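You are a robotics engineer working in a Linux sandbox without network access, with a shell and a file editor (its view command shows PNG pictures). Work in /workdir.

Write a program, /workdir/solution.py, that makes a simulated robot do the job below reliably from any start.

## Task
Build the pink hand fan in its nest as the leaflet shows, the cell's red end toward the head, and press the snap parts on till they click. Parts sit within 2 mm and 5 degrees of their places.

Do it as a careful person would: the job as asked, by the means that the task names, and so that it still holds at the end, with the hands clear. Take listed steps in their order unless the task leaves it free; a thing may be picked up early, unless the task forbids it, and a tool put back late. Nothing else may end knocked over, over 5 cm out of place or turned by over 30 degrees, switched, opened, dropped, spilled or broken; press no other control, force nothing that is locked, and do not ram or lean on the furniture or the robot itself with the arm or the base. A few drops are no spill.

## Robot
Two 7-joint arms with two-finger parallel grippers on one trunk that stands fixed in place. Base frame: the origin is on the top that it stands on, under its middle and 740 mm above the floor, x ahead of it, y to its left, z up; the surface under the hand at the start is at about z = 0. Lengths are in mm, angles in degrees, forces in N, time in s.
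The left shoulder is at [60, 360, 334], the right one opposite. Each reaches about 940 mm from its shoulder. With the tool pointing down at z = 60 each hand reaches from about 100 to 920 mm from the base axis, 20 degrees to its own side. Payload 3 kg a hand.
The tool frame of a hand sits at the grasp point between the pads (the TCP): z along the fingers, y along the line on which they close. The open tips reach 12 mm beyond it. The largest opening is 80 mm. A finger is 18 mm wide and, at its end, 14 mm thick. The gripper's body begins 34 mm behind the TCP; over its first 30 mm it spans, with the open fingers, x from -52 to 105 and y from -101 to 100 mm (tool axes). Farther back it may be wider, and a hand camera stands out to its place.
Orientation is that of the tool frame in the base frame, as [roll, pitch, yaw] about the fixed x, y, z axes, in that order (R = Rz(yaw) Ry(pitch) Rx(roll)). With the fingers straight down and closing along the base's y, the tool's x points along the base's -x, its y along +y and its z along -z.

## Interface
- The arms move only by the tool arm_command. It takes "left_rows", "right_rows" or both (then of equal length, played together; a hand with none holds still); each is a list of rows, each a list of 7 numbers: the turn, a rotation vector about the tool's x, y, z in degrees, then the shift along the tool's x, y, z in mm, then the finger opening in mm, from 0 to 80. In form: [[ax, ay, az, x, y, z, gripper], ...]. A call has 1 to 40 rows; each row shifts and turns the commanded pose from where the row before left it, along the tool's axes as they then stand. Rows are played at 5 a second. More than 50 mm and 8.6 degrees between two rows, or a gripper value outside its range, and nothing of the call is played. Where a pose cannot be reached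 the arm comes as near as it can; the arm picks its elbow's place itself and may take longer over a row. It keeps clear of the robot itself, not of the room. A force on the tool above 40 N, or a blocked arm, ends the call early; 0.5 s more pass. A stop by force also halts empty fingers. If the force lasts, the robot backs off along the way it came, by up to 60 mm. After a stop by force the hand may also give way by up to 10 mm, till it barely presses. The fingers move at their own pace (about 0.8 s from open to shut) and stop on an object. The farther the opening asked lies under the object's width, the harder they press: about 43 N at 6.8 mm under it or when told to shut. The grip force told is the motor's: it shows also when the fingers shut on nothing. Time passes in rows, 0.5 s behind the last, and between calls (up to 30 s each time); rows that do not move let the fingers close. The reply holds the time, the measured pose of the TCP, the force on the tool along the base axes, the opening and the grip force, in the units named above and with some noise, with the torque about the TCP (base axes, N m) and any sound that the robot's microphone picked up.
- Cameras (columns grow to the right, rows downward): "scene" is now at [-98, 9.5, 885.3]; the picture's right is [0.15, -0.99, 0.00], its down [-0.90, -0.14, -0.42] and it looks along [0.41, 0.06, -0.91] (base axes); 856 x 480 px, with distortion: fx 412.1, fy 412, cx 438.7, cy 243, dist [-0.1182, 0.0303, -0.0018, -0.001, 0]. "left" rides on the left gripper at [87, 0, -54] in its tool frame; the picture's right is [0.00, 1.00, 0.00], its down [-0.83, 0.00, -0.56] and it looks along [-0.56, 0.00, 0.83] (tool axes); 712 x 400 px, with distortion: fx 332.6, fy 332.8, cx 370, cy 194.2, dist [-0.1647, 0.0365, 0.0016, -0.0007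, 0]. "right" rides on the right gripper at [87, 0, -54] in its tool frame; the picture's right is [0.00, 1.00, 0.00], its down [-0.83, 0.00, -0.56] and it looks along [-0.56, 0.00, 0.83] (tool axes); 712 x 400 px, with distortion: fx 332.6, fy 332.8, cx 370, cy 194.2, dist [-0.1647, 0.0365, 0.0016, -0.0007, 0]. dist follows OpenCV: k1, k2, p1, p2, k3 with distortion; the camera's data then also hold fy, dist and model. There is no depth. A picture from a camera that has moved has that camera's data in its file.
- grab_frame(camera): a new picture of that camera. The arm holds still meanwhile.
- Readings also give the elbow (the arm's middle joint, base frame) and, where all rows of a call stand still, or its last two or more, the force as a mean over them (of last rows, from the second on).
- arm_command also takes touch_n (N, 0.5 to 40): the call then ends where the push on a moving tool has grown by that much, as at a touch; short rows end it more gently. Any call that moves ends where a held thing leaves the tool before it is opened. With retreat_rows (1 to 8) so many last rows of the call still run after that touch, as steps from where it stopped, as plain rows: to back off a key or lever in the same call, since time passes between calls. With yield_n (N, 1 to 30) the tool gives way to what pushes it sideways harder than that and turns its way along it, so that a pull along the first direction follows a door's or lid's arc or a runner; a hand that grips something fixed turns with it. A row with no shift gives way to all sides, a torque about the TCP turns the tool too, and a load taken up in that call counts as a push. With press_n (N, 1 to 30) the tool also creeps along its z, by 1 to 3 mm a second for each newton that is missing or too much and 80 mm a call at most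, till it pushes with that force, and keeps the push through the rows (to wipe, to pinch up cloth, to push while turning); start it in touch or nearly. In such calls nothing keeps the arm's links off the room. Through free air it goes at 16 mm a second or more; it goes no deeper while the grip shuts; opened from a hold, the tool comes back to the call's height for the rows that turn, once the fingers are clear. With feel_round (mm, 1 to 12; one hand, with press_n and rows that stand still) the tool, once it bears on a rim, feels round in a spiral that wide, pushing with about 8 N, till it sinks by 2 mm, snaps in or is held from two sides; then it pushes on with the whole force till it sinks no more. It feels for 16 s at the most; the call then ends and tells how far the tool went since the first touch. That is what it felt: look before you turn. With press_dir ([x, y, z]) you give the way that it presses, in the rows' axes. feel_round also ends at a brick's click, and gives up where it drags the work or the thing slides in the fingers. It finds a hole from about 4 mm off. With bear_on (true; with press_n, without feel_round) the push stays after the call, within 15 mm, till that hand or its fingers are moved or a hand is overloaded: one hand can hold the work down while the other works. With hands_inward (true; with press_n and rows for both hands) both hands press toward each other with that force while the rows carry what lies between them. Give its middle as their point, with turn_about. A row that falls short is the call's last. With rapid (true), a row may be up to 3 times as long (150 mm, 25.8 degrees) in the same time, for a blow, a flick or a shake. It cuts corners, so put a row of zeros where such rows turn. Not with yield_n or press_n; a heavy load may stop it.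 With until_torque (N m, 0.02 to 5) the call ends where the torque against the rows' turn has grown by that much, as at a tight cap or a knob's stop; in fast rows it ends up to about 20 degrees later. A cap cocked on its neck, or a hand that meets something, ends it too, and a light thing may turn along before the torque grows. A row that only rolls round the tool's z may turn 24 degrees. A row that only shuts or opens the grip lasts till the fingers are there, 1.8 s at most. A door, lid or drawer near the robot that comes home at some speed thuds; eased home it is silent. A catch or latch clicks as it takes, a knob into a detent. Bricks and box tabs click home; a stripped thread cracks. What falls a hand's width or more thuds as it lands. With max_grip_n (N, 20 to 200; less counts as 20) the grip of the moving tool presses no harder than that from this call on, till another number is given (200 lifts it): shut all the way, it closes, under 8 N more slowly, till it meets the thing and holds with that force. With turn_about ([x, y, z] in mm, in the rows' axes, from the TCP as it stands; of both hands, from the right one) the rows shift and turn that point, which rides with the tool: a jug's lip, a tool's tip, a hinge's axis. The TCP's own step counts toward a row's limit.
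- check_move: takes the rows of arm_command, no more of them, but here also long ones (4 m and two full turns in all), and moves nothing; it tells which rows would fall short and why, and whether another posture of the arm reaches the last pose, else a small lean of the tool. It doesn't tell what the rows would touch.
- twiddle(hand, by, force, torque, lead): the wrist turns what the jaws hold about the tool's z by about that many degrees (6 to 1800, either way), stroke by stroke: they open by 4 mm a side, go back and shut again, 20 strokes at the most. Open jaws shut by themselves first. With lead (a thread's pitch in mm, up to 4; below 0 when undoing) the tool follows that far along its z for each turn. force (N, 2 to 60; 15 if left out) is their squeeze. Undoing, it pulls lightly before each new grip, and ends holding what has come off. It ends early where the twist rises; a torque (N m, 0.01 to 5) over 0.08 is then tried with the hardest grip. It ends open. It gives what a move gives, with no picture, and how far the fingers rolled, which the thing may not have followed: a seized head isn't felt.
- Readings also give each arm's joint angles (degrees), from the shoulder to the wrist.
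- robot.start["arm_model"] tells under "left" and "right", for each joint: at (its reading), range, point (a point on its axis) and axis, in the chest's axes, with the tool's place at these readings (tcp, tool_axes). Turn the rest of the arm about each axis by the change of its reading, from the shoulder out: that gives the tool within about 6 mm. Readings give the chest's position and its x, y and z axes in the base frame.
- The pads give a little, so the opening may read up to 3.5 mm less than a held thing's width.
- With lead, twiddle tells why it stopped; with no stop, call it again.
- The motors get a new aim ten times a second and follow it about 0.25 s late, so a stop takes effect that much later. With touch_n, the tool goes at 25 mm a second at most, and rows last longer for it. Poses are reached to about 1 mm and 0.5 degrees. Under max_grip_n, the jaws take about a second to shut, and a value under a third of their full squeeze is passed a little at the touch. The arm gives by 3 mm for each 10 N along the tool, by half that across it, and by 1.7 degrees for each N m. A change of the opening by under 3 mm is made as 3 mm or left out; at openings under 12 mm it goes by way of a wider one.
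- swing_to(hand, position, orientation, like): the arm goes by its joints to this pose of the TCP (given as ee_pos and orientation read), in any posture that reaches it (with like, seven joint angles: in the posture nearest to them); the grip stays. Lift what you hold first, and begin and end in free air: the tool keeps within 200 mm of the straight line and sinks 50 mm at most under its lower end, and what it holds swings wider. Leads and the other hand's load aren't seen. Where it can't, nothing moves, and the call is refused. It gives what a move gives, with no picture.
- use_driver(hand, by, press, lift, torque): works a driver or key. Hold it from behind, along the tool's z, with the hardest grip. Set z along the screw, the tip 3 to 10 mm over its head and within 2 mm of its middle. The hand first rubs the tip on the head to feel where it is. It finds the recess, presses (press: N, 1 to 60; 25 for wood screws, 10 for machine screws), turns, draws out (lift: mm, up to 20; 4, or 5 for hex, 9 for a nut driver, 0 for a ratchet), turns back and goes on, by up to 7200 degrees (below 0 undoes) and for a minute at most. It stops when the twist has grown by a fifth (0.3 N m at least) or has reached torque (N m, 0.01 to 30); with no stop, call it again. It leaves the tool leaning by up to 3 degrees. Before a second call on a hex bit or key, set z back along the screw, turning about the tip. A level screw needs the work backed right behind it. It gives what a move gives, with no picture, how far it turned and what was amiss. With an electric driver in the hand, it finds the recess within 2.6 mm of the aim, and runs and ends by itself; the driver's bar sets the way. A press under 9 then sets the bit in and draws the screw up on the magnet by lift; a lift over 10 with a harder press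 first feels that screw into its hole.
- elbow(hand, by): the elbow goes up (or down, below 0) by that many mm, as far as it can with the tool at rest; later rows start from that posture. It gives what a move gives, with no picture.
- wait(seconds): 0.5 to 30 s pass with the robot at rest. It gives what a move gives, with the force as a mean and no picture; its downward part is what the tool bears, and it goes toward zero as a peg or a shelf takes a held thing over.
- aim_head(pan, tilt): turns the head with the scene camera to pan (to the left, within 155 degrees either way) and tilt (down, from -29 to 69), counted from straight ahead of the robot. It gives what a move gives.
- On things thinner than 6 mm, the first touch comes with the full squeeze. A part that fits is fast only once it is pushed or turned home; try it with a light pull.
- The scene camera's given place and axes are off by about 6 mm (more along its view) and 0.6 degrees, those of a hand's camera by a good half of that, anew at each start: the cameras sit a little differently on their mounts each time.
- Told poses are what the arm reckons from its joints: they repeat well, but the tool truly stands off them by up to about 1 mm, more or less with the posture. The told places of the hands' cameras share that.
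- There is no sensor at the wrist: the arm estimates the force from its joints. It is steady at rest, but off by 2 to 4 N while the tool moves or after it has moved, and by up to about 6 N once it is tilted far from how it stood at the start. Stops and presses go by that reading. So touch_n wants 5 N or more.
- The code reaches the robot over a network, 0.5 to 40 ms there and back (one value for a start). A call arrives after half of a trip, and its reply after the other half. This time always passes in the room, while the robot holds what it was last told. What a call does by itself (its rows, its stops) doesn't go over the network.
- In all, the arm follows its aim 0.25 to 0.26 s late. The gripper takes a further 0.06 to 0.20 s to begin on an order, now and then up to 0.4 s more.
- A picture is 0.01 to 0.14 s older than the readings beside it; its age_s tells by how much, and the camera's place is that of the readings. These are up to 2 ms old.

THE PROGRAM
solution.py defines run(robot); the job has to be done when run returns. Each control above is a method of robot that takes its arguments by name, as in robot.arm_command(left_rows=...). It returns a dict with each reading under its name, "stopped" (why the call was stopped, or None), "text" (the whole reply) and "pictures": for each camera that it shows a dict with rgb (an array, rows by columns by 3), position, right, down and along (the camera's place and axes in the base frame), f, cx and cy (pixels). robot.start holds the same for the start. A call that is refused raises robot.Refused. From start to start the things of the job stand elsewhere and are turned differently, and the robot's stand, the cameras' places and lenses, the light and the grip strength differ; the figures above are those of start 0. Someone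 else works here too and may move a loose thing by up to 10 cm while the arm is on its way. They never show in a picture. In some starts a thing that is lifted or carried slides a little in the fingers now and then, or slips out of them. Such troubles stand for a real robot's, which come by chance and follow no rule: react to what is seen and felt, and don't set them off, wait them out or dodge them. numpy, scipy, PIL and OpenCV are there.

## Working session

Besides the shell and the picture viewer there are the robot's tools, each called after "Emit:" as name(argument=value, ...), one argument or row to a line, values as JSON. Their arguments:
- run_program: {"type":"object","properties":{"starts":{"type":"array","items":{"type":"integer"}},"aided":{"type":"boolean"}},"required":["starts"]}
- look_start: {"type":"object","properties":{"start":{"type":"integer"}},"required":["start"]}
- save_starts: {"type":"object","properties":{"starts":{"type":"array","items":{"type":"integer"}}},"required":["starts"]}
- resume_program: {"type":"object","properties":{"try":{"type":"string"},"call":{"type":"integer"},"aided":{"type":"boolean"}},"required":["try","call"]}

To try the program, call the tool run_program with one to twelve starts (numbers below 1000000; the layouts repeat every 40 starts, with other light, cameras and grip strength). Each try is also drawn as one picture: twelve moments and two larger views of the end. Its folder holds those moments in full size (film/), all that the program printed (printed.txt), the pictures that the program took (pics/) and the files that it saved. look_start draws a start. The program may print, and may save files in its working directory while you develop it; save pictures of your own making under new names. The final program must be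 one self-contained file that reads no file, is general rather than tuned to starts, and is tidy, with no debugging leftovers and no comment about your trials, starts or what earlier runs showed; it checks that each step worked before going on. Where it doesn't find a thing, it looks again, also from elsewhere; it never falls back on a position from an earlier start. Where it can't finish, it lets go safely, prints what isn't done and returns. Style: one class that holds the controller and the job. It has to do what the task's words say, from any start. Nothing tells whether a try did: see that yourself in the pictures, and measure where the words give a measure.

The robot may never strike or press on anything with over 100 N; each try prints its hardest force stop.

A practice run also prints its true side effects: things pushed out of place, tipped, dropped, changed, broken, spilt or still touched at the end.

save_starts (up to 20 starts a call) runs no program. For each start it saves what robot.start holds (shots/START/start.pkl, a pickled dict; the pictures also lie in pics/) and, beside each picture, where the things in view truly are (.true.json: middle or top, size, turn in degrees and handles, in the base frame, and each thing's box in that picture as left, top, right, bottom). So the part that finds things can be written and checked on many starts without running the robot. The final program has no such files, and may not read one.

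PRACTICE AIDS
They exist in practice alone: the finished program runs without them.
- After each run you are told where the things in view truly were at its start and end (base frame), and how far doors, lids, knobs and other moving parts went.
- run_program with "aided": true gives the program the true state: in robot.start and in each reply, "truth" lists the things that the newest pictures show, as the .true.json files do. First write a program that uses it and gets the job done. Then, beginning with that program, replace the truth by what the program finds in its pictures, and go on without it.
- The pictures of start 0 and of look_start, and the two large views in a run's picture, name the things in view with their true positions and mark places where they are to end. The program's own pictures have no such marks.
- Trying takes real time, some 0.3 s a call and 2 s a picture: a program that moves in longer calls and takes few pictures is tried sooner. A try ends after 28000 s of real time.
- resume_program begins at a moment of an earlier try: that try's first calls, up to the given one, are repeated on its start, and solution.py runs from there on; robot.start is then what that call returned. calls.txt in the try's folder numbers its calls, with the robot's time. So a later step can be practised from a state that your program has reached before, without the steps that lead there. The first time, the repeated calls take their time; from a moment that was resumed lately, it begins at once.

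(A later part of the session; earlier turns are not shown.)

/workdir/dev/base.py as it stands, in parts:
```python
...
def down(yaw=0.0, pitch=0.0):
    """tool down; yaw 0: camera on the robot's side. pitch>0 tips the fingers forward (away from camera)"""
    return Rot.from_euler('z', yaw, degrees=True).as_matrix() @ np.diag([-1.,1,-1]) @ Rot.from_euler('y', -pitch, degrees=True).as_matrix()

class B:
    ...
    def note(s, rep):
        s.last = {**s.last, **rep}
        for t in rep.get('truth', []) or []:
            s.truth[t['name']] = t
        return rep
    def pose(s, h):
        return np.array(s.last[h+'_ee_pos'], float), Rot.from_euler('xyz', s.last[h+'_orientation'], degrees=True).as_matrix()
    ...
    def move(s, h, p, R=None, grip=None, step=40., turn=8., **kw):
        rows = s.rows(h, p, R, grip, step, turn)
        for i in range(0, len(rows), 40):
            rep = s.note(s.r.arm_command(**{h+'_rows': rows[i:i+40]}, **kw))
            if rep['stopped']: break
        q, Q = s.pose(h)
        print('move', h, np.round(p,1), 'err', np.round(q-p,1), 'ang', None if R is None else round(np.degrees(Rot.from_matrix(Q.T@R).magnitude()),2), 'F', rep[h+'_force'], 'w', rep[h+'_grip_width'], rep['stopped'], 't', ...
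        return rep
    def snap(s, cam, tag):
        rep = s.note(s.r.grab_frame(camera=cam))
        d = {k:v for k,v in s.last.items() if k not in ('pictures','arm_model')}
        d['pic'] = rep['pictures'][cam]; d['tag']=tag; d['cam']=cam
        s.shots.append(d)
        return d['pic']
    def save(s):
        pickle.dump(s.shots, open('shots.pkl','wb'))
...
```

```bash
cd /workdir
cat > dev/kin.py <<'EOF'
import numpy as np
from scipy.spatial.transform import Rotation as Rot
SH={'left':np.array([60.,360,334]),'right':np.array([60.,-360,334])}
SG={'left':np.array([-1,1,-1,1,-1,1,-1.]),'right':np.ones(7)}
LO=np.array([-164,-99,-164,6,-164,-33,-209.]); HI=np.array([164,99,164,174,164,179,119.])
def rz(a):
    a=np.radians(a); c,s=np.cos(a),np.sin(a); o=np.zeros_like(c)
    return np.stack([c,-s,o,s,c,o,o,o,o+1],-1).reshape(np.shape(a)+(3,3))
def ry(a):
    a=np.radians(a); c,s=np.cos(a),np.sin(a); o=np.zeros_like(c)
    return np.stack([c,o,s,o,o+1,o,-s,o,c],-1).reshape(np.shape(a)+(3,3))
OFF=np.array([[0,0,0],[0,0,0],[82.5,0,316],[-82.5,0,384],[0,0,0],[-88,0,0],[0,0,207.]])
def frames(h,q):
    q=np.asarray(q,float)*SG[h]; R=np.eye(3); p=SH[h]+0*q[...,:3]; out=[]
    for i in range(7):
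        R=R@(rz,ry)[i%2](q[...,i]); out.append((p,R)); p=p+R@OFF[i]
    return out+[(p,R)]
def ik(h,p,R,q7,margin=2):
    R6=R@rz(-q7*SG[h][6]); W=p-207*R[...,:,2]+88*R6[...,:,0]
    s6=np.einsum('...ji,...j->...i',R6,SH[h]-W); D2=(s6**2).sum(-1)
    a,b=np.hypot(82.5,316),np.hypot(82.5,384)
    with np.errstate(invalid='ignore'):
        q4=np.degrees(np.arccos((D2-a*a-b*b)/(2*a*b))+np.arctan2(82.5,316)+np.arctan2(82.5,384))
        s4=-(ry(-q4)@OFF[2]+OFF[3]); f=np.degrees(np.arcsin(-s6[...,1]/s4[...,0]))
    out=[]
    for q5 in (f,(360-f)%360-180):
        q6=np.degrees(np.arctan2(s4[...,0]*np.cos(np.radians(q5)),s4[...,2])-np.arctan2(s6[...,0],s6[...,2])); q6=(q6+90)%360-90
        R3=R6@ry(-q6)@rz(-q5)@ry(-q4)
        for s in (1,-1):
            q=np.stack([np.degrees(np.arctan2(s*R3[...,1,2],s*R3[...,0,2])),s*np.degrees(np.arccos(np.clip(R3[...,2,2],-1,1))),np.degrees(np.arctan2(s*R3[...,2,1],-s*R3[...,2,0])),q4,q5,q6,q7*SG[h][6]+0*q4],-1)*SG[h]
            out.append(q)
    q=np.stack(out,-2)
    return q,((q>LO+margin)&(q<HI-margin)).all(-1)
EOF
cat > dev/t1.py <<'EOF'
import sys; sys.path.insert(0,'dev')
from kin import *
import pickle
S=pickle.load(open('runs/004_start0/shots.pkl','rb'))
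for s in S[::3]:
    for h in SH:
        p,R=frames(h,s[h+'_joint angles'])[-1]; Q=Rot.from_euler('xyz',s[h+'_orientation'],degrees=True).as_matrix()
        q,ok=ik(h,p,R,np.array([s[h+'_joint angles'][6]]),0)
        print(h,np.round(p-s[h+'_ee_pos'],1),round(np.degrees(Rot.from_matrix(R.T@Q).magnitude()),2),np.round(np.nanmin(np.abs(q[0]-s[h+'_joint angles']).max(-1)),3), np.round(Q.T@(s['pic']['position']-s[h+'_ee_pos']),2) if h==s['cam'] else '')
q7=np.arange(-205,118,2.)
for z in (12,30,60,100,150):
  for tilt in (0,10,20,30):
    res=[]
    for r in range(100,860,5):
        R=ry(180.+tilt)
        q,ok=ik('right',np.array([60.+r,-360,z]),R,q7,3)
        if ok.any(): res.append(r)
    print(z,tilt,res[0],res[-1],len(res)==(res[-1]-res[0])//5+1)
EOF
python3 dev/t1.py
```

```text
left [ 0.1 -0.6 -0.2] 0.05 0.0 
right [ 0.  -0.  -0.1] 0.02 0.0 [ 87.11  -0.25 -52.93]
left [ 0.2 -0.5 -0.1] 0.05 0.0 
right [0.4 0.  0.3] 0.11 0.0 [ 87.17  -0.23 -52.85]
left [ 0.1 -0.1 -0.1] 0.05 0.0 
right [0.  0.5 0.7] 0.12 0.0 [ 8.699e+01 -7.000e-02 -5.250e+01]
left [-0.1 -0.1 -0.1] 0.05 0.0 
right [-0.6 -0.1 -0.1] 0.11 0.0 [ 86.8   -0.09 -52.9 ]
left [-0.1  0.  -0.1] 0.05 0.0 
right [-0.3 -0.1 -0.6] 0.09 0.0 [ 86.8  -0.1 -52.3]
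left [-0.1  0.  -0.1] 0.05 0.0 
right [ 0.1 -0.1  0.2] 0.05 0.0 [ 86.69  -0.12 -52.75]
left [-0.1 -0.3  0. ] 0.06 0.0 [ 87.99  -0.   -53.45]
right [-0.1 -0.3  0.3] 0.02 0.0 
12 0 125 795 True
12 10 100 760 True
12 20 100 720 True
12 30 100 685 True
30 0 130 800 True
30 10 100 765 True
30 20 100 725 True
30 30 100 685 False
60 0 140 800 True
60 10 100 765 True
60 20 100 725 False
60 30 100 690 False
100 0 150 805 True
100 10 110 765 False
100 20 100 730 False
100 30 160 690 True
150 0 150 805 False
150 10 240 765 True
150 20 200 730 True
150 30 160 690 True
```

```bash
cd /workdir && cat > dev/t2.py <<'EOF'
import sys; sys.path.insert(0,'dev')
from kin import *
np.set_printoptions(suppress=True,precision=0,linewidth=200)
q7=np.arange(-205,118,20.)
for r in (130,160,200,240,280):
    print('r',r)
    for d in (0,):
        q,ok=ik('right',np.array([60.+r,-360,15]),ry(180.),q7,-400)
        for i in range(len(q7)):
            for k in range(4):
                qq=q[i,k]
                if np.isfinite(qq).all() and (qq[[1,3,4,5]]>LO[[1,3,4,5]]).all() and (qq[[1,3,4,5]]<HI[[1,3,4,5]]).all() and k%2==0:
                    F=frames('right',qq)
                    print(k,qq,'elbow',F[3][0]-SH['right']*[1,1,0],'wrist',F[5][0]-SH['right']*[1,1,0])
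EOF
python3 dev/t2.py
```

```text
r 130
2 [  23.   17.   -8.  170.  160.    7. -145.] elbow [161.  56. 613.] wrist [202.  50. 222.]
2 [  41.   17.  -17.  172.  149.   10. -125.] elbow [143.  93. 612.] wrist [180.  72. 222.]
2 [ -52.   18.   23.  173. -144.   12.  115.] elbow [ 130. -113.  612.] wrist [167. -80. 222.]
r 160
2 [  17.   18.   -4.  165.  158.    3. -145.] elbow [169.  45. 610.] wrist [232.  50. 222.]
2 [  31.   18.  -11.  168.  145.    6. -125.] elbow [156.  76. 611.] wrist [210.  72. 222.]
2 [  54.   19.  -26.  171.  134.   11. -105.] elbow [130. 117. 610.] wrist [183.  85. 222.]
2 [ -69.   21.   36.  173. -129.   15.   95.] elbow [ 108. -145.  606.] wrist [168. -88. 222.]
2 [ -41.   18.   17.  169. -139.    8.  115.] elbow [145. -95. 611.] wrist [197. -80. 222.]
r 200
2 [  -5.   20.   -2.  158. -162.   -2. -205.] elbow [185. -20. 603.] wrist [280. -37. 222.]
2 [   8.   20.    2.  159.  155.   -2. -145.] elbow [182.  29. 604.] wrist [272.  50. 222.]
2 [  17.   19.   -1.  161.  141.    0. -125.] elbow [173.  51. 606.] wrist [250.  72. 222.]
2 [  34.   18.  -12.  165.  128.    5. -105.] elbow [155.  84. 609.] wrist [223.  85. 222.]
2 [ 69.  22. -39. 169. 116.  16. -85.] elbow [113. 150. 602.] wrist [192.  88. 222.]
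2 [107.  46. -61. 174. 114.  44. -65.] elbow [ -8. 267. 523.] wrist [163.  80. 222.]
2 [ -90.   31.   54.  172. -113.   27.   75.] elbow [  67. -205.  579.] wrist [177. -85. 222.]
2 [ -49.   19.   24.  167. -121.    9.   95.] elbow [ 139. -111.  608.] wrist [208. -88. 222.]
2 [ -24.   18.    5.  163. -134.    2.  115.] elbow [165. -66. 608.] wrist [237. -80. 222.]
r 240
2 [  -1.   23.   -6.  151. -161.   -7. -205.] elbow [197. -10. 594.] wrist [320. -37. 222.]
2 [   1.   22.    8.  152.  153.   -6. -145.] elbow [195.  14. 595.] wrist [312.  50. 222.]
2 [   3.   21.   10.  155.  137.   -5. -125.] elbow [190.  25. 599.] wrist [290.  72. 222.]
2 [  11.   20.    7.  159.  122.   -3. -105.] elbow [179.  44. 604.] wrist [263.  85. 222.]
2 [ 39.  19. -17. 163. 108.   6. -85.] elbow [153.  95. 607.] wrist [232.  88. 222.]
0 [-45.  34.  56. 168.  73. -29. -65.] elbow [ 201. -104.  569.] wrist [203.  80. 222.]
2 [100.  47. -62. 168. 107.  43. -65.] elbow [ 28. 267. 520.] wrist [203.  80. 222.]
0 [-30.  23.  42. 173.  56. -18. -45.] elbow [184. -41. 601.] wrist [178.  62. 222.]
2 [129.  94. -57. 173. 124.  90. -45.] elbow [-143.  285.  264.] wrist [178.  62. 222.]
0 [ 36.  27. -48. 171. -66. -22.  55.] elbow [192.  62. 591.] wrist [190. -72. 222.]
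2 [-116.   74.   63.  171. -114.   70.   55.] elbow [ -72. -314.  387.] wrist [190. -72. 222.]
2 [ -73.   26.   45.  166. -105.   19.   75.] elbow [ 113. -165.  592.] wrist [217. -85. 222.]
2 [ -20.   19.    0.  161. -115.    0.   95.] elbow [170. -61. 606.] wrist [248. -88. 222.]
2 [  -6.   21.   -9.  157. -130.   -4.  115.] elbow [185. -33. 601.] wrist [277. -80. 222.]
r 280
2 [   4.   26.   -9.  144. -159.  -11. -205.] elbow [211.   0. 583.] wrist [360. -37. 222.]
2 [  -5.   26.   13.  145.  151.  -11. -145.] elbow [210.  -0. 584.] wrist [352.  50. 222.]
2 [  -8.   25.   19.  148.  134.  -11. -125.] elbow [206.  -2. 587.] wrist [330.  72. 222.]
2 [ -12.   25.   26.  152.  116.  -12. -105.] elbow [202.  -6. 591.] wrist [303.  85. 222.]
2 [-22.  25.  36. 157.  97. -15. -85.] elbow [200. -27. 591.] wrist [272.  88. 222.]
0 [ -2.  20.  18. 162.  81.  -6. -65.] elbow [181.  20. 605.] wrist [243.  80. 222.]
2 [ 89.  43. -60. 162.  99.  36. -65.] elbow [ 77. 242. 539.] wrist [243.  80. 222.]
0 [ -9.  19.  22. 167.  58.  -8. -45.] elbow [177.   4. 608.] wrist [218.  62. 222.]
0 [ -7.  17.  16. 171.  33.  -9. -25.] elbow [171.   1. 612.] wrist [200.  37. 222.]
0 [ -2.  16.   4. 172.   7.  -9.  -5.] elbow [168.   0. 614.] wrist [192.   8. 222.]
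0 [  5.  17. -10. 172. -20.  -9.  15.] elbow [169.  -0. 613.] wrist [195. -23. 222.]
0 [  9.  18. -20. 169. -46.  -9.  35.] elbow [174.  -2. 610.] wrist [208. -50. 222.]
0 [  7.  20. -23. 165. -69.  -8.  55.] elbow [180.  -8. 606.] wrist [230. -72. 222.]
2 [-110.   80.   66.  165. -111.   74.   55.] elbow [ -40. -323.  357.] wrist [230. -72. 222.]
2 [  15.   24.  -29.  155. -107.  -12.   95.] elbow [200.  11. 592.] wrist [288. -88. 222.]
2 [  10.   25.  -23.  150. -125.  -11.  115.] elbow [204.   3. 589.] wrist [317. -80. 222.]
```

```bash
cd /workdir && cat >> dev/base.py <<'EOF'
    def q(s,h): return np.array(s.last[h+'_joint angles'],float)
    def posture(s,h,p,R,flip=None):
        q,ok=ik(h,np.array(p,float),R,np.arange(-205,118,1.),4)
        q=q[ok]
        if not len(q): return None
        e=frames(h,q)[3][0][:,2]
        c=-e*0.5+np.abs(q-s.q(h)).sum(-1)*0.1+np.abs(q[:,2])*0.3+np.clip(q[:,3]-160,0,99)*3
        if flip is not None: c+=1000*((np.abs(q[:,4])>90)!=flip)
        return q[np.argmin(c)]
    def swing(s,h,p,R,flip=None,q=None):
        if q is None: q=s.posture(h,p,R,flip)
        if q is None: print('no ik',p); return
        t=s.last['time']
        try:
            rep=s.note(s.r.swing_to(hand=h,position=[float(v) for v in p],orientation=[float(v) for v in Rot.from_matrix(R).as_euler('xyz',degrees=True)],like=[float(v) for v in q]))
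        except s.r.Refused as e:
            print('REFUSED',h,np.round(p),np.round(q),e); return
        print('swing',h,np.round(p),'err',np.round(s.pose(h)[0]-p,1),'q',np.round(q),'dq',np.round(s.q(h)-q),rep['stopped'],'dt',round(rep['time']-t,1))
        return rep
    def viewpose(s,target,dist,yaw=0,pitch=0):
        R = down(yaw, pitch)
        return np.array(target,float) - R @ np.array([-0.5624,0,0.8268])*dist - R @ np.array([87,0,-54.]), R
    def look(s,h,target,dist,yaw=0,pitch=0,tag='',flip=None):
        if s.swing(h,*s.viewpose(target,dist,yaw,pitch),flip):
            s.note(s.r.wait(seconds=0.5))
            s.snap(h,tag)
EOF
cat > dev/e2.py <<'EOF'
def run(robot):
    np.set_printoptions(suppress=True,linewidth=200)
    b = B(robot)
    b.swing('left',[400,400,330],down())
    b.swing('right',[380,-130,200],down())
    b.look('left',[380,-130,260],400,-90,50,'hand_side')
    b.swing('right',[380,-130,200],down(90))
    b.snap('left','hand_front')
    b.move('right',[380,-130,200],down(90),grip=0); b.note(robot.wait(seconds=1))
    b.snap('left','hand_front_closed'); b.snap('right','closed')
    b.move('right',[380,-130,200],down(90),grip=80)
    b.swing('right',[420,-360,300],down(0))
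    b.look('left',[0,0,250],420,-120,45,'mast')
    b.look('left',[60,-360,100],480,-115,30,'base')
    b.swing('left',[400,400,330],down())
    b.swing('right',[330,-300,150],down(180),True)
    b.swing('right',[230,-330,110],down(180),True)
    b.snap('right','near')
    print(robot.check_move(right_rows=[[0,0,0,0,0,20,80]]*4)['text'])
    print(robot.check_move(right_rows=[[0,0,0,-10,0,0,80]]*12)['text'])
    b.move('right',[230,-330,30],down(180),step=20); print(b.q('right'))
    print(robot.check_move(right_rows=[[0,0,0,-10,0,0,80]]*12)['text'])
    b.move('right',[230,-330,30],down(180),step=20); print(b.q('right'))
    b.move('right',[205,-340,35],down(180),step=20); print(b.q('right'))
    b.look('left',[120,-360,100],450,-100,30,'base2')
    b.move('right',[230,-330,130],down(180),step=20); print(b.q('right'))
    b.save()
EOF
cat dev/kin.py dev/base.py dev/e2.py > solution.py
```

```text
(no output)
```

Emit:
run_program(
  starts=[37],
)

```text
start 37: the program ran to its end; ended at 34 s after 30 calls; force stops 0; side effects: none; picture: runs/005_start37/film.png
truly, at the start (base frame, mm): fan back shell middle [379.0, 201.0, 10.0], turned -98.0 degrees; small fan motor middle [382.0, -161.0, 13.0], turned -162.0 degrees; switch board middle [382.0, -359.0, 10.0], turned -110.0 degrees; motor clamp ring middle [174.0, -332.0, 5.0], turned 118.0 degrees; six-bladed rotor middle [558.0, -292.0, 7.0], turned -104.0 degrees; front guard middle [503.0, 417.0, 16.0], turned 38.0 degrees; guard badge middle [463.0, -190.0, 5.0], turned 81.0 degrees; rechargeable cell middle [358.0, -249.0, 9.0], turned -9.0 degrees; handle shell middle [207.0, 297.0, 9.0], turned -177.0 degrees; push button middle [436.0, -102.0, 5.0], turned -142.0 degrees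; hand fan leaflet middle [620.0, 24.0, 133.0], turned -90.0 degrees; unfinished fan middle [381.0, -463.0, 34.0], turned -93.0 degrees; unfinished fan middle [466.0, -548.0, 34.0], turned -87.0 degrees; cell rest middle [288.0, -135.0, 9.0], turned -90.0 degrees; unfinished fan middle [291.0, -549.0, 34.0], turned -85.0 degrees; unfinished fan middle [466.0, -628.0, 34.0], turned -92.0 degrees
truly, at the end (base frame, mm): fan back shell middle [379.0, 201.0, 10.0], turned -98.0 degrees; small fan motor middle [382.0, -161.0, 13.0], turned -162.0 degrees; switch board middle [382.0, -359.0, 10.0], turned -110.0 degrees; motor clamp ring middle [174.0, -332.0, 5.0], turned 118.0 degrees; six-bladed rotor middle [558.0, -292.0, 7.0], turned -104.0 degrees; front guard middle [503.0, 417.0, 16.0], turned 38.0 degrees; guard badge middle [463.0, -190.0, 5.0], turned 81.0 degrees; rechargeable cell middle [358.0, -249.0, 9.0], turned -9.0 degrees; handle shell middle [207.0, 297.0, 9.0], turned -177.0 degrees; push button middle [436.0, -102.0, 5.0], turned -142.0 degrees; unfinished fan middle [381.0, -463.0, 34.0], turned -93.0 degrees; unfinished fan middle [291.0, -549.0, 34.0], turned -85.0 degrees; cell rest middle [288.0, -135.0, 9.0], turned -90.0 degrees; unfinished fan middle [466.0, -548.0, 34.0], turned -87.0 degrees; unfinished fan middle [291.0, -622.0, 34.0], turned -94.0 degrees; unfinished fan middle [466.0, -628.0, 34.0], turned -92.0 degrees
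swing left [400 400 330] err [-0.6  0.4  0.1] q [ -5. -37.  -1. 154.  -1.  63.  -6.] dq [ 0. -0. -0.  0. -0. -0.  0.] None dt 2.3
swing right [ 380 -130  200] err [ 0.  -0.1 -0.1] q [ 33. -14.   3. 156.   1.  38.  35.] dq [-1. -0.  1.  0.  0.  0. -0.] None dt 1.5
swing left [380. 171. 332.] err [ 0.3 -0.1  0. ] q [  10.  -36.    2.  160.   60.   61. -112.] dq [-1.  0.  1. -0.  0.  0. -0.] None dt 3.3
swing right [ 380 -130  200] err [-0.3  0.3 -0.4] q [ 33. -14.   3. 156.   1.  38. -55.] dq [ 1.  0. -2. -0. -0.  0.  0.] None dt 2.9
move right [ 380 -130  200] err [ 0.4 -0.5  0.2] ang 0.24 F [-0.9, -0.4, -1.2] w 0.0 None t 12.3 None []
move right [ 380 -130  200] err [0.  0.2 0. ] ang 0.49 F [-2.5, -1.3, -0.3] w 77.9 None t 15.2 None []
swing right [ 420 -360  300] err [0.3 0.  0.5] q [ -0. -32.  -0. 154.  -0.  57.   0.] dq [ 0.  0. -0. -0.  0.  0.  0.] None dt 2.0
REFUSED left [156. 271. 352.] [ -31.  -78.    8.  170.   34.  126. -142.] it found no way there; nothing moved
swing left [199. -61. 305.] err [-0.2 -0.4 -0.3] q [ 67. -24.   0. 153.  40.  36. -77.] dq [-1.  0.  1. -0.  0.  0.  0.] None dt 2.4
swing left [400 400 330] err [-0.6  0.2 -0.4] q [ -7. -37.   0. 154.   0.  63.  -7.] dq [ 1. -0. -1.  0. -0. -0.  0.] None dt 2.8
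no ik [330, -300, 150]
REFUSED right [ 230 -330  110] [ -52.   -8.   53.  167. -160.  -19.  -18.] it found no way there; nothing moved
every row is in reach
every row is in reach
move right [ 230 -330   30] err [ 94.6 -15.9 133.5] ang 89.8 F [-2.8, 0.1, -0.2] w 79.8 None t 27.5 None []
[ -47.2  -64.    70.7  173.9   68.    65.9 -131. ]
every row is in reach
move right [ 230 -330   30] err [ 94.6 -14.9 133.2] ang 89.9 F [-2.3, -1.3, 0.2] w 79.8 None t 28.3 None []
[ -47.   -63.9   70.7  173.8   68.    65.9 -130.8]
move right [ 205 -340   35] err [119.6  -4.9 128.3] ang 89.9 F [-2.4, -1.3, 0.2] w 79.8 None t 29.1 None []
[ -47.   -63.9   70.7  173.8   67.9   65.9 -130.8]
swing left [173. -62. 292.] err [-0.2 -0.1  0.2] q [ 76. -25.  -0. 160.  34.  21. -54.] dq [-1.  0.  1. -0.  1.  0. -1.] None dt 3.0
move right [ 230 -330  130] err [ 94.7 -14.9  33.3] ang 89.9 F [-2.3, -1.3, 0.2] w 79.8 None t 34.0 None []
[ -47.   -63.9   70.7  173.8   67.9   65.8 -130.8]
```

```bash
cd /workdir/runs/005_start37; python3 -c "
import pickle,cv2,numpy as np
S=pickle.load(open('shots.pkl','rb'))
print([s['tag'] for s in S])
ims=[cv2.rotate(s['pic']['rgb'],cv2.ROTATE_180)[...,::-1] for s in S]
cv2.imwrite('/workdir/pics/b.png',np.vstack([np.hstack([ims[i],ims[j]]) for i,j in ((0,1),(2,3),(4,6))]))
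"
```

```text
['hand_side', 'hand_front', 'hand_front_closed', 'closed', 'base', 'near', 'base2']
```

View /workdir/pics/b.png

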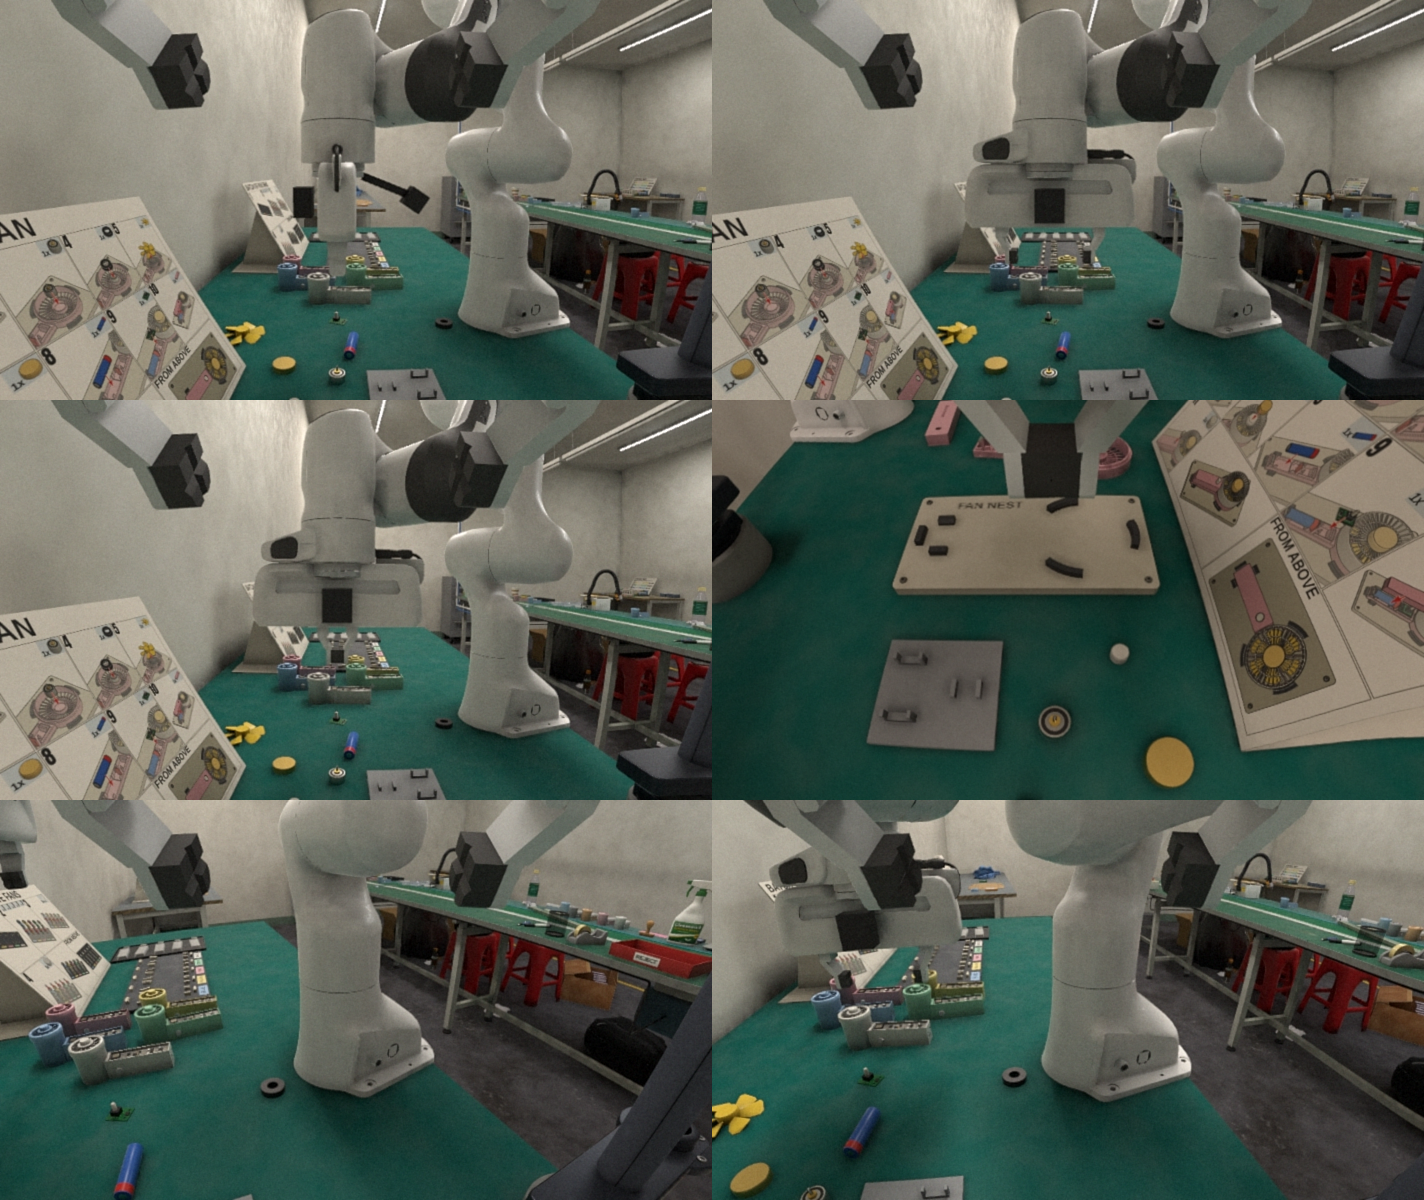

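```bash
cd /workdir && cat > dev/e3.py <<'EOF'
def run(robot):
    np.set_printoptions(suppress=True,linewidth=200)
    b = B(robot)
    h='right'
    def pr(t): print(t,b.last[h+'_ee_pos'],b.last[h+'_orientation'],b.last[h+'_force'],b.last['stopped'],b.last['time'],b.last[h+'_grip_width'])
    def cmd(rows,**kw): b.note(robot.arm_command(right_rows=rows,**kw))
    b.swing('left',[400,400,330],down())
    b.swing(h,[380,-130,150],down()); pr('swing')
    for i in range(3): b.note(robot.wait(seconds=0.5)); pr('wait')
    for i in range(3): cmd([[0,0,0,0,0,0,80]]); pr('zero')
    for i in range(3): cmd([[0,0,0,20,0,0,80]]); pr('x20')
    b.note(robot.wait(seconds=1)); pr('wait')
    for i in range(5): cmd([[0,0,0,0,0.2,0,80]]); pr('y.2')
    cmd([[0,0,0,0,0,0,0]]); pr('shut')
    b.move(h,[300,-240,25],down(),grip=0,step=20)
    cmd([[0,0,0,0,0,2,0]]*15,touch_n=6); pr('touch'); print(b.last['text'].split('\n')[0], b.last['text'].split('\n')[-1])
    for i in range(2): cmd([[0,0,0,0,0,0,0]]*2); pr('zero')
    for i in range(4): cmd([[0,0,0,0,0,1,0]]+[[0,0,0,0,0,0,0]]*2); pr('z1')
    for i in range(2): cmd([[0,0,0,0,0,0,0]]*2); pr('zero')
    cmd([[0,0,0,0,0,0,0]]*10,press_n=25); pr('press')
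    b.note(robot.wait(seconds=1)); pr('wait')
    b.move(h,[330,-150,160],down(),grip=80)
    b.swing(h,[330,-100,200],down(90))
    b.look(h,[0,0,120],380,160,20,'mast')
    b.look(h,[0,0,150],380,125,30,'mast')
    b.look(h,[0,0,400],450,135,55,'mast')
    b.look(h,[0,0,120],380,160,20,'mast')
    b.swing(h,[380,-300,200],down(90))
    b.swing(h,[380,-330,110],down(90),True)
    b.swing(h,[300,-330,100],down(150),True)
    b.swing(h,[240,-330,90],down(180),True)
    b.snap(h,'near')
    print(robot.check_move(right_rows=[[0,0,0,0,0,20,80]]*3+[[0,0,0,-10,0,0,80]]*12)['text'])
    b.move('right',[240,-330,30],down(180),step=20); print(b.q('right'))
    b.move('right',[200,-330,30],down(180),step=10); print(b.q('right'))
    b.move('right',[200,-330,90],down(180),step=20); print(b.q('right'))
    b.save()
EOF
cat dev/kin.py dev/base.py dev/e3.py > solution.py
```

```text
(no output)
```

Emit:
run_program(
  starts=[37],
  aided=true,
)

```text
start 37: the program ran to its end; ended at 62 s after 50 calls; force stops 0; side effects: none; picture: runs/006_start37/film.png
truly, at the start (base frame, mm): fan back shell middle [379.0, 201.0, 10.0], turned -98.0 degrees; small fan motor middle [382.0, -161.0, 13.0], turned -162.0 degrees; switch board middle [382.0, -359.0, 10.0], turned -110.0 degrees; motor clamp ring middle [174.0, -332.0, 5.0], turned 118.0 degrees; six-bladed rotor middle [558.0, -292.0, 7.0], turned -104.0 degrees; front guard middle [503.0, 417.0, 16.0], turned 38.0 degrees; guard badge middle [463.0, -190.0, 5.0], turned 81.0 degrees; rechargeable cell middle [358.0, -249.0, 9.0], turned -9.0 degrees; handle shell middle [207.0, 297.0, 9.0], turned -177.0 degrees; push button middle [436.0, -102.0, 5.0], turned -142.0 degrees; hand fan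 leaflet middle [620.0, 24.0, 133.0], turned -90.0 degrees; unfinished fan middle [381.0, -463.0, 34.0], turned -93.0 degrees; unfinished fan middle [466.0, -548.0, 34.0], turned -87.0 degrees; cell rest middle [288.0, -135.0, 9.0], turned -90.0 degrees; unfinished fan middle [291.0, -549.0, 34.0], turned -85.0 degrees; unfinished fan middle [466.0, -628.0, 34.0], turned -92.0 degrees
truly, at the end (base frame, mm): fan back shell middle [379.0, 201.0, 10.0], turned -98.0 degrees; small fan motor middle [382.0, -161.0, 13.0], turned -162.0 degrees; switch board middle [382.0, -359.0, 10.0], turned -110.0 degrees; motor clamp ring middle [174.0, -332.0, 5.0], turned 118.0 degrees; six-bladed rotor middle [558.0, -292.0, 7.0], turned -104.0 degrees; front guard middle [503.0, 417.0, 16.0], turned 38.0 degrees; guard badge middle [463.0, -190.0, 5.0], turned 81.0 degrees; rechargeable cell middle [358.0, -249.0, 9.0], turned -9.0 degrees; handle shell middle [207.0, 297.0, 9.0], turned -177.0 degrees; push button middle [436.0, -102.0, 5.0], turned -142.0 degrees; cell rest middle [288.0, -135.0, 9.0], turned -90.0 degrees; unfinished fan middle [291.0, -549.0, 34.0], turned -85.0 degrees; unfinished fan middle [466.0, -548.0, 34.0], turned -87.0 degrees; unfinished fan middle [466.0, -628.0, 34.0], turned -92.0 degrees
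] [180.0, 0.0, 180.0] [-2.9, -0.5, 8.2] None 26.9 0.0
z1 [299.0, -239.8, 12.2] [180.0, 0.0, 180.0] [-3.1, -0.7, 11.6] None 28.0 0.0
z1 [299.0, -239.8, 12.2] [180.0, 0.0, 180.0] [-3.4, -1.0, 15.0] None 29.2 0.0
zero [299.0, -239.8, 12.2] [180.0, 0.0, 180.0] [-3.4, -1.1, 15.0] None 30.1 0.0
zero [299.0, -239.8, 12.2] [180.0, 0.0, 180.0] [-3.3, -1.1, 15.1] None 31.1 0.0
press [299.0, -239.8, 12.2] [180.0, 0.0, 180.0] [-4.4, -1.7, 25.2] None 33.6 0.0
wait [299.0, -239.8, 12.2] [180.0, 0.0, 180.0] [-4.5, -1.8, 25.3] None 35.1 0.0
move right [ 330 -150  160] err [ 0.4  0.7 -6.1] ang 0.22 F [-1.8, -2.0, -0.5] w 79.8 None t 37.3 None []
swing right [ 330 -100  200] err [0.3 0.4 0. ] q [ 44. -17.  -0. 159.  -0.  38. -46.] dq [-1.  0.  1. -0.  1. -0. -1.] None dt 2.4
swing right [196. -71. 321.] err [-0.   0.3 -0.6] q [  55.  -39.   -0.  156.   21.   69. -114.] dq [ 1.  0. -0. -0. -0. -0.  0.] None dt 2.3
no ik [ 137.55958115 -196.45544163  311.96995366]
swing right [ 252. -252.  446.] err [-0.6 -0.2  0.2] q [  -6.  -42.   -0.  145.   36.  120. -136.] dq [ 1. -0. -1.  0. -0. -0.  0.] None dt 2.5
swing right [196. -71. 321.] err [-0.1  0.1  0.3] q [  55.  -39.   -0.  156.   21.   69. -114.] dq [ 0.  0. -0. -0. -0.  0.  0.] None dt 2.5
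swing right [ 380 -300  200] err [-0.3 -0.1 -0.2] q [ 11. -27.  -1. 168.  -1.  39. -79.] dq [ 2. -0. -2.  0. -1. -0.  1.] None dt 2.0
swing right [ 380 -330  110] err [ 0.1 -0.7  0.5] q [  35.   17.  -35.  139. -160.  -29.   73.] dq [ 2.  0. -3.  0.  2. -0. -2.] None dt 4.4
swing right [ 300 -330  100] err [-0.6  0.1  0. ] q [  51.    9.  -50.  154. -160.  -21.   12.] dq [ 0. -0.  0.  0. -1.  0.  2.] None dt 2.2
REFUSED right [ 240 -330   90] [  80.    5.  -79.  165. -159.  -15.  -19.] it found no way there; nothing moved
right hand would fall short: row 12, 13, 14, 15 (row 12: the arm would meet the robot's body; short by 4.0 mm and 0.0 degrees; no clear posture reaches the last pose from here; it does with the tool turned by [-8.0, 29.0, 0.0] degrees about the base axes)
move right [ 240 -330   30] err [-0.1  0.3  0.1] ang 0.28 F [-0.6, -0.2, 1.2] w 79.8 None t 60.3 None []
[  -1.4   14.8   -3.6  163.8 -148.2   -2.   -36.6]
move right [ 200 -330   30] err [14.1 -0.5  0.2] ang 0.24 F [-0.2, -0.8, -0.8] w 79.8 None t 61.5 None []
[  -7.7   13.4    2.5  167.7 -151.3    1.   -34.2]
move right [ 200 -330   90] err [ 13.6  -0.3 -57.2] ang 0.3 F [-0.8, -0.3, -2.3] w 79.8 None t 62.2 None []
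[  -6.8   12.7    1.5  168.  -150.8    0.5  -34.7]
```

```bash
cd /workdir/runs/006_start37; head -32 printed.txt | cut -c1-220; python3 -c "
import pickle,cv2,numpy as np
S=pickle.load(open('shots.pkl','rb'))
print([s['tag'] for s in S])
ims=[cv2.rotate(s['pic']['rgb'],cv2.ROTATE_180)[...,::-1] for s in S]
cv2.imwrite('/workdir/pics/b.png',cv2.convertScaleAbs(np.vstack([np.hstack([ims[i],ims[j]]) for i,j in ((0,1),)]),alpha=1.5))
"
```

```text
swing left [400 400 330] err [ 0.1  0.2 -0.3] q [ -5. -37.  -1. 154.  -1.  63.  -6.] dq [ 0.  0. -0. -0. -0.  0.  0.] None dt 2.3
swing right [ 380 -130  150] err [ 0.  -0.1  0.4] q [ 31.  -6.   5. 157.   1.  28.  35.] dq [-1. -0.  1.  0. -0.  0.  0.] None dt 1.5
swing [380.0, -130.1, 150.4] [-179.9, 0.0, 179.9] [-2.4, -2.2, 0.4] None 3.8 80.2
wait [379.8, -130.0, 150.1] [180.0, 0.0, 180.0] [-2.7, -2.4, 0.4] None 4.8 80.2
wait [379.8, -130.0, 150.1] [180.0, 0.0, 180.0] [-2.7, -2.4, 0.5] None 5.9 80.2
wait [379.8, -130.0, 150.1] [180.0, 0.0, 180.0] [-2.8, -2.4, 0.5] None 6.9 80.2
zero [379.8, -130.0, 150.1] [180.0, 0.0, 180.0] [-2.8, -2.5, 0.5] None 7.7 80.2
zero [379.8, -130.0, 150.1] [180.0, 0.0, 180.0] [-2.7, -2.4, 0.5] None 8.4 80.2
zero [379.8, -130.0, 150.1] [180.0, 0.0, 180.0] [-2.8, -2.4, 0.4] None 9.2 80.2
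x20 [360.2, -129.9, 150.1] [180.0, 0.1, 180.0] [-0.7, -2.8, 1.4] None 9.9 80.2
x20 [340.2, -130.2, 149.6] [180.0, 0.0, 180.0] [-0.6, -2.0, -0.6] None 10.6 80.2
x20 [320.3, -129.9, 149.9] [180.0, 0.1, 180.0] [-1.4, -2.7, -0.9] None 11.4 80.2
wait [320.5, -130.0, 149.8] [180.0, 0.0, 180.0] [-1.3, -2.7, -1.0] None 12.9 80.2
y.2 [320.4, -130.0, 149.8] [180.0, 0.0, 180.0] [-1.4, -2.6, -1.0] None 13.7 80.2
y.2 [320.4, -130.0, 149.8] [180.0, 0.0, 180.0] [-1.3, -2.6, -1.0] None 14.4 80.2
y.2 [320.5, -130.0, 149.8] [180.0, 0.0, 180.0] [-1.4, -2.7, -1.0] None 15.2 80.2
y.2 [320.4, -129.1, 149.9] [180.0, 0.0, 180.0] [-0.9, -2.4, -1.6] None 15.9 80.2
y.2 [320.4, -129.1, 149.9] [180.0, 0.0, 180.0] [-0.9, -2.3, -1.5] None 16.6 80.2
shut [320.4, -129.1, 149.9] [180.0, 0.0, 180.0] [-0.9, -2.4, -1.6] None 18.0 0.0
move right [ 300 -240   25] err [-0.9  0.1 -0.2] ang 0.1 F [-1.5, 0.5, -1.2] w 0.0 None t 20.6 None []
touch [299.0, -239.8, 12.3] [180.0, 0.0, 180.0] [-2.4, -1.1, 0.7] stopped in row 8 (right hand): the force on the tool changed by as much as was asked; the commanded pose now lies on the row's line, as far along as the t
time: 22.7 stopped in row 8 (right hand): the force on the tool changed by as much as was asked; the commanded pose now lies on the row's line, as far along as the tool got
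zero [299.1, -239.8, 12.4] [180.0, 0.0, 180.0] [-2.4, -1.0, 0.7] None 23.6 0.0
zero [299.1, -239.8, 12.4] [180.0, 0.0, 180.0] [-2.3, -1.0, 0.8] None 24.6 0.0
z1 [299.0, -239.8, 12.2] [180.0, 0.0, 180.0] [-2.6, 0.1, 3.9] None 25.7 0.0
z1 [299.0, -239.8, 12.2] [180.0, 0.0, 180.0] [-2.9, -0.5, 8.2] None 26.9 0.0
z1 [299.0, -239.8, 12.2] [180.0, 0.0, 180.0] [-3.1, -0.7, 11.6] None 28.0 0.0
z1 [299.0, -239.8, 12.2] [180.0, 0.0, 180.0] [-3.4, -1.0, 15.0] None 29.2 0.0
zero [299.0, -239.8, 12.2] [180.0, 0.0, 180.0] [-3.4, -1.1, 15.0] None 30.1 0.0
zero [299.0, -239.8, 12.2] [180.0, 0.0, 180.0] [-3.3, -1.1, 15.1] None 31.1 0.0
press [299.0, -239.8, 12.2] [180.0, 0.0, 180.0] [-4.4, -1.7, 25.2] None 33.6 0.0
wait [299.0, -239.8, 12.2] [180.0, 0.0, 180.0] [-4.5, -1.8, 25.3] None 35.1 0.0
['mast', 'mast', 'mast', 'near']
```

View /workdir/pics/b.png

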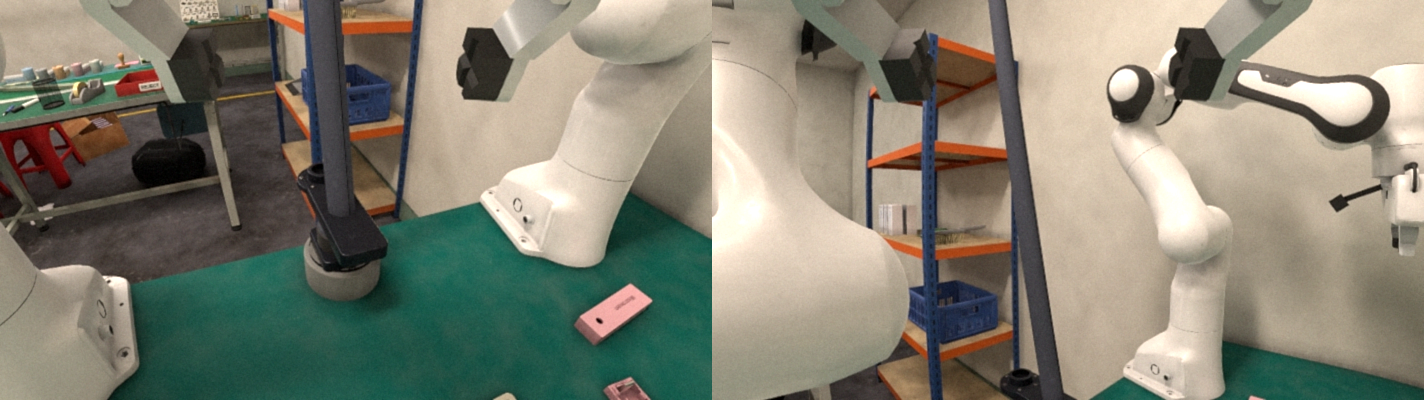

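```bash
cd /workdir
cat > dev/e4.py <<'EOF'
def run(robot):
    np.set_printoptions(suppress=True,linewidth=200)
    b = B(robot)
    b.swing('left',[400,400,330],down())
    h='right'
    b.swing(h,[380,-130,250],down())
    for yaw,pit,d in ((0,0,230),(45,0,230),(90,0,200),(135,0,200),(90,-34,220),(0,-34,260),(-40,0,220)):
        b.look(h,[345,35,10],d,yaw,pit,'nest')
    for x in (420,270):
        for yaw,pit,d in ((0,0,140),(90,0,140),(90,-34,140)):
            b.look(h,[x,35,10],d,yaw,pit,'nest')
    for n in ('push button','small fan motor','guard badge','six-bladed rotor','rechargeable cell','switch board','cell rest'):
        c=b.truth[n]['centre']
        for yaw,pit,d in ((0,0,125),(90,0,125),(90,-34,135),(45,15,130)):
            if n=='switch board': yaw-=20; d+=15
            if n=='cell rest' and pit>0: continue
            b.look(h,c,d,yaw,pit,n)
    b.swing(h,[420,-360,300],down())
    h='left'
    c=np.array(b.truth['fan back shell']['centre'],float); a=np.radians(-98+90); u=np.array([np.cos(a),np.sin(a),0])
    for o in (60,-20,-70):
        for yaw,pit,d in ((0,0,135),(-90,0,125),(-90,-34,130),(-150,0,125)):
            if o==60 and yaw==-150: yaw=-130
            b.look(h,c+u*o,d,yaw,pit,'back')
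    for yaw,pit,d in ((0,0,130),(-90,0,130),(-90,-34,135),(-45,15,135)):
        b.look(h,[503,417,25],d,yaw,pit,'guard')
    for yaw,pit,d in ((0,0,230),(-90,0,200),(-90,-34,220),(-135,0,200)):
        b.look(h,[345,35,10],d,yaw,pit,'nest')
    b.save()
EOF
cat dev/kin.py dev/base.py dev/e4.py > solution.py
```

```text
(no output)
```

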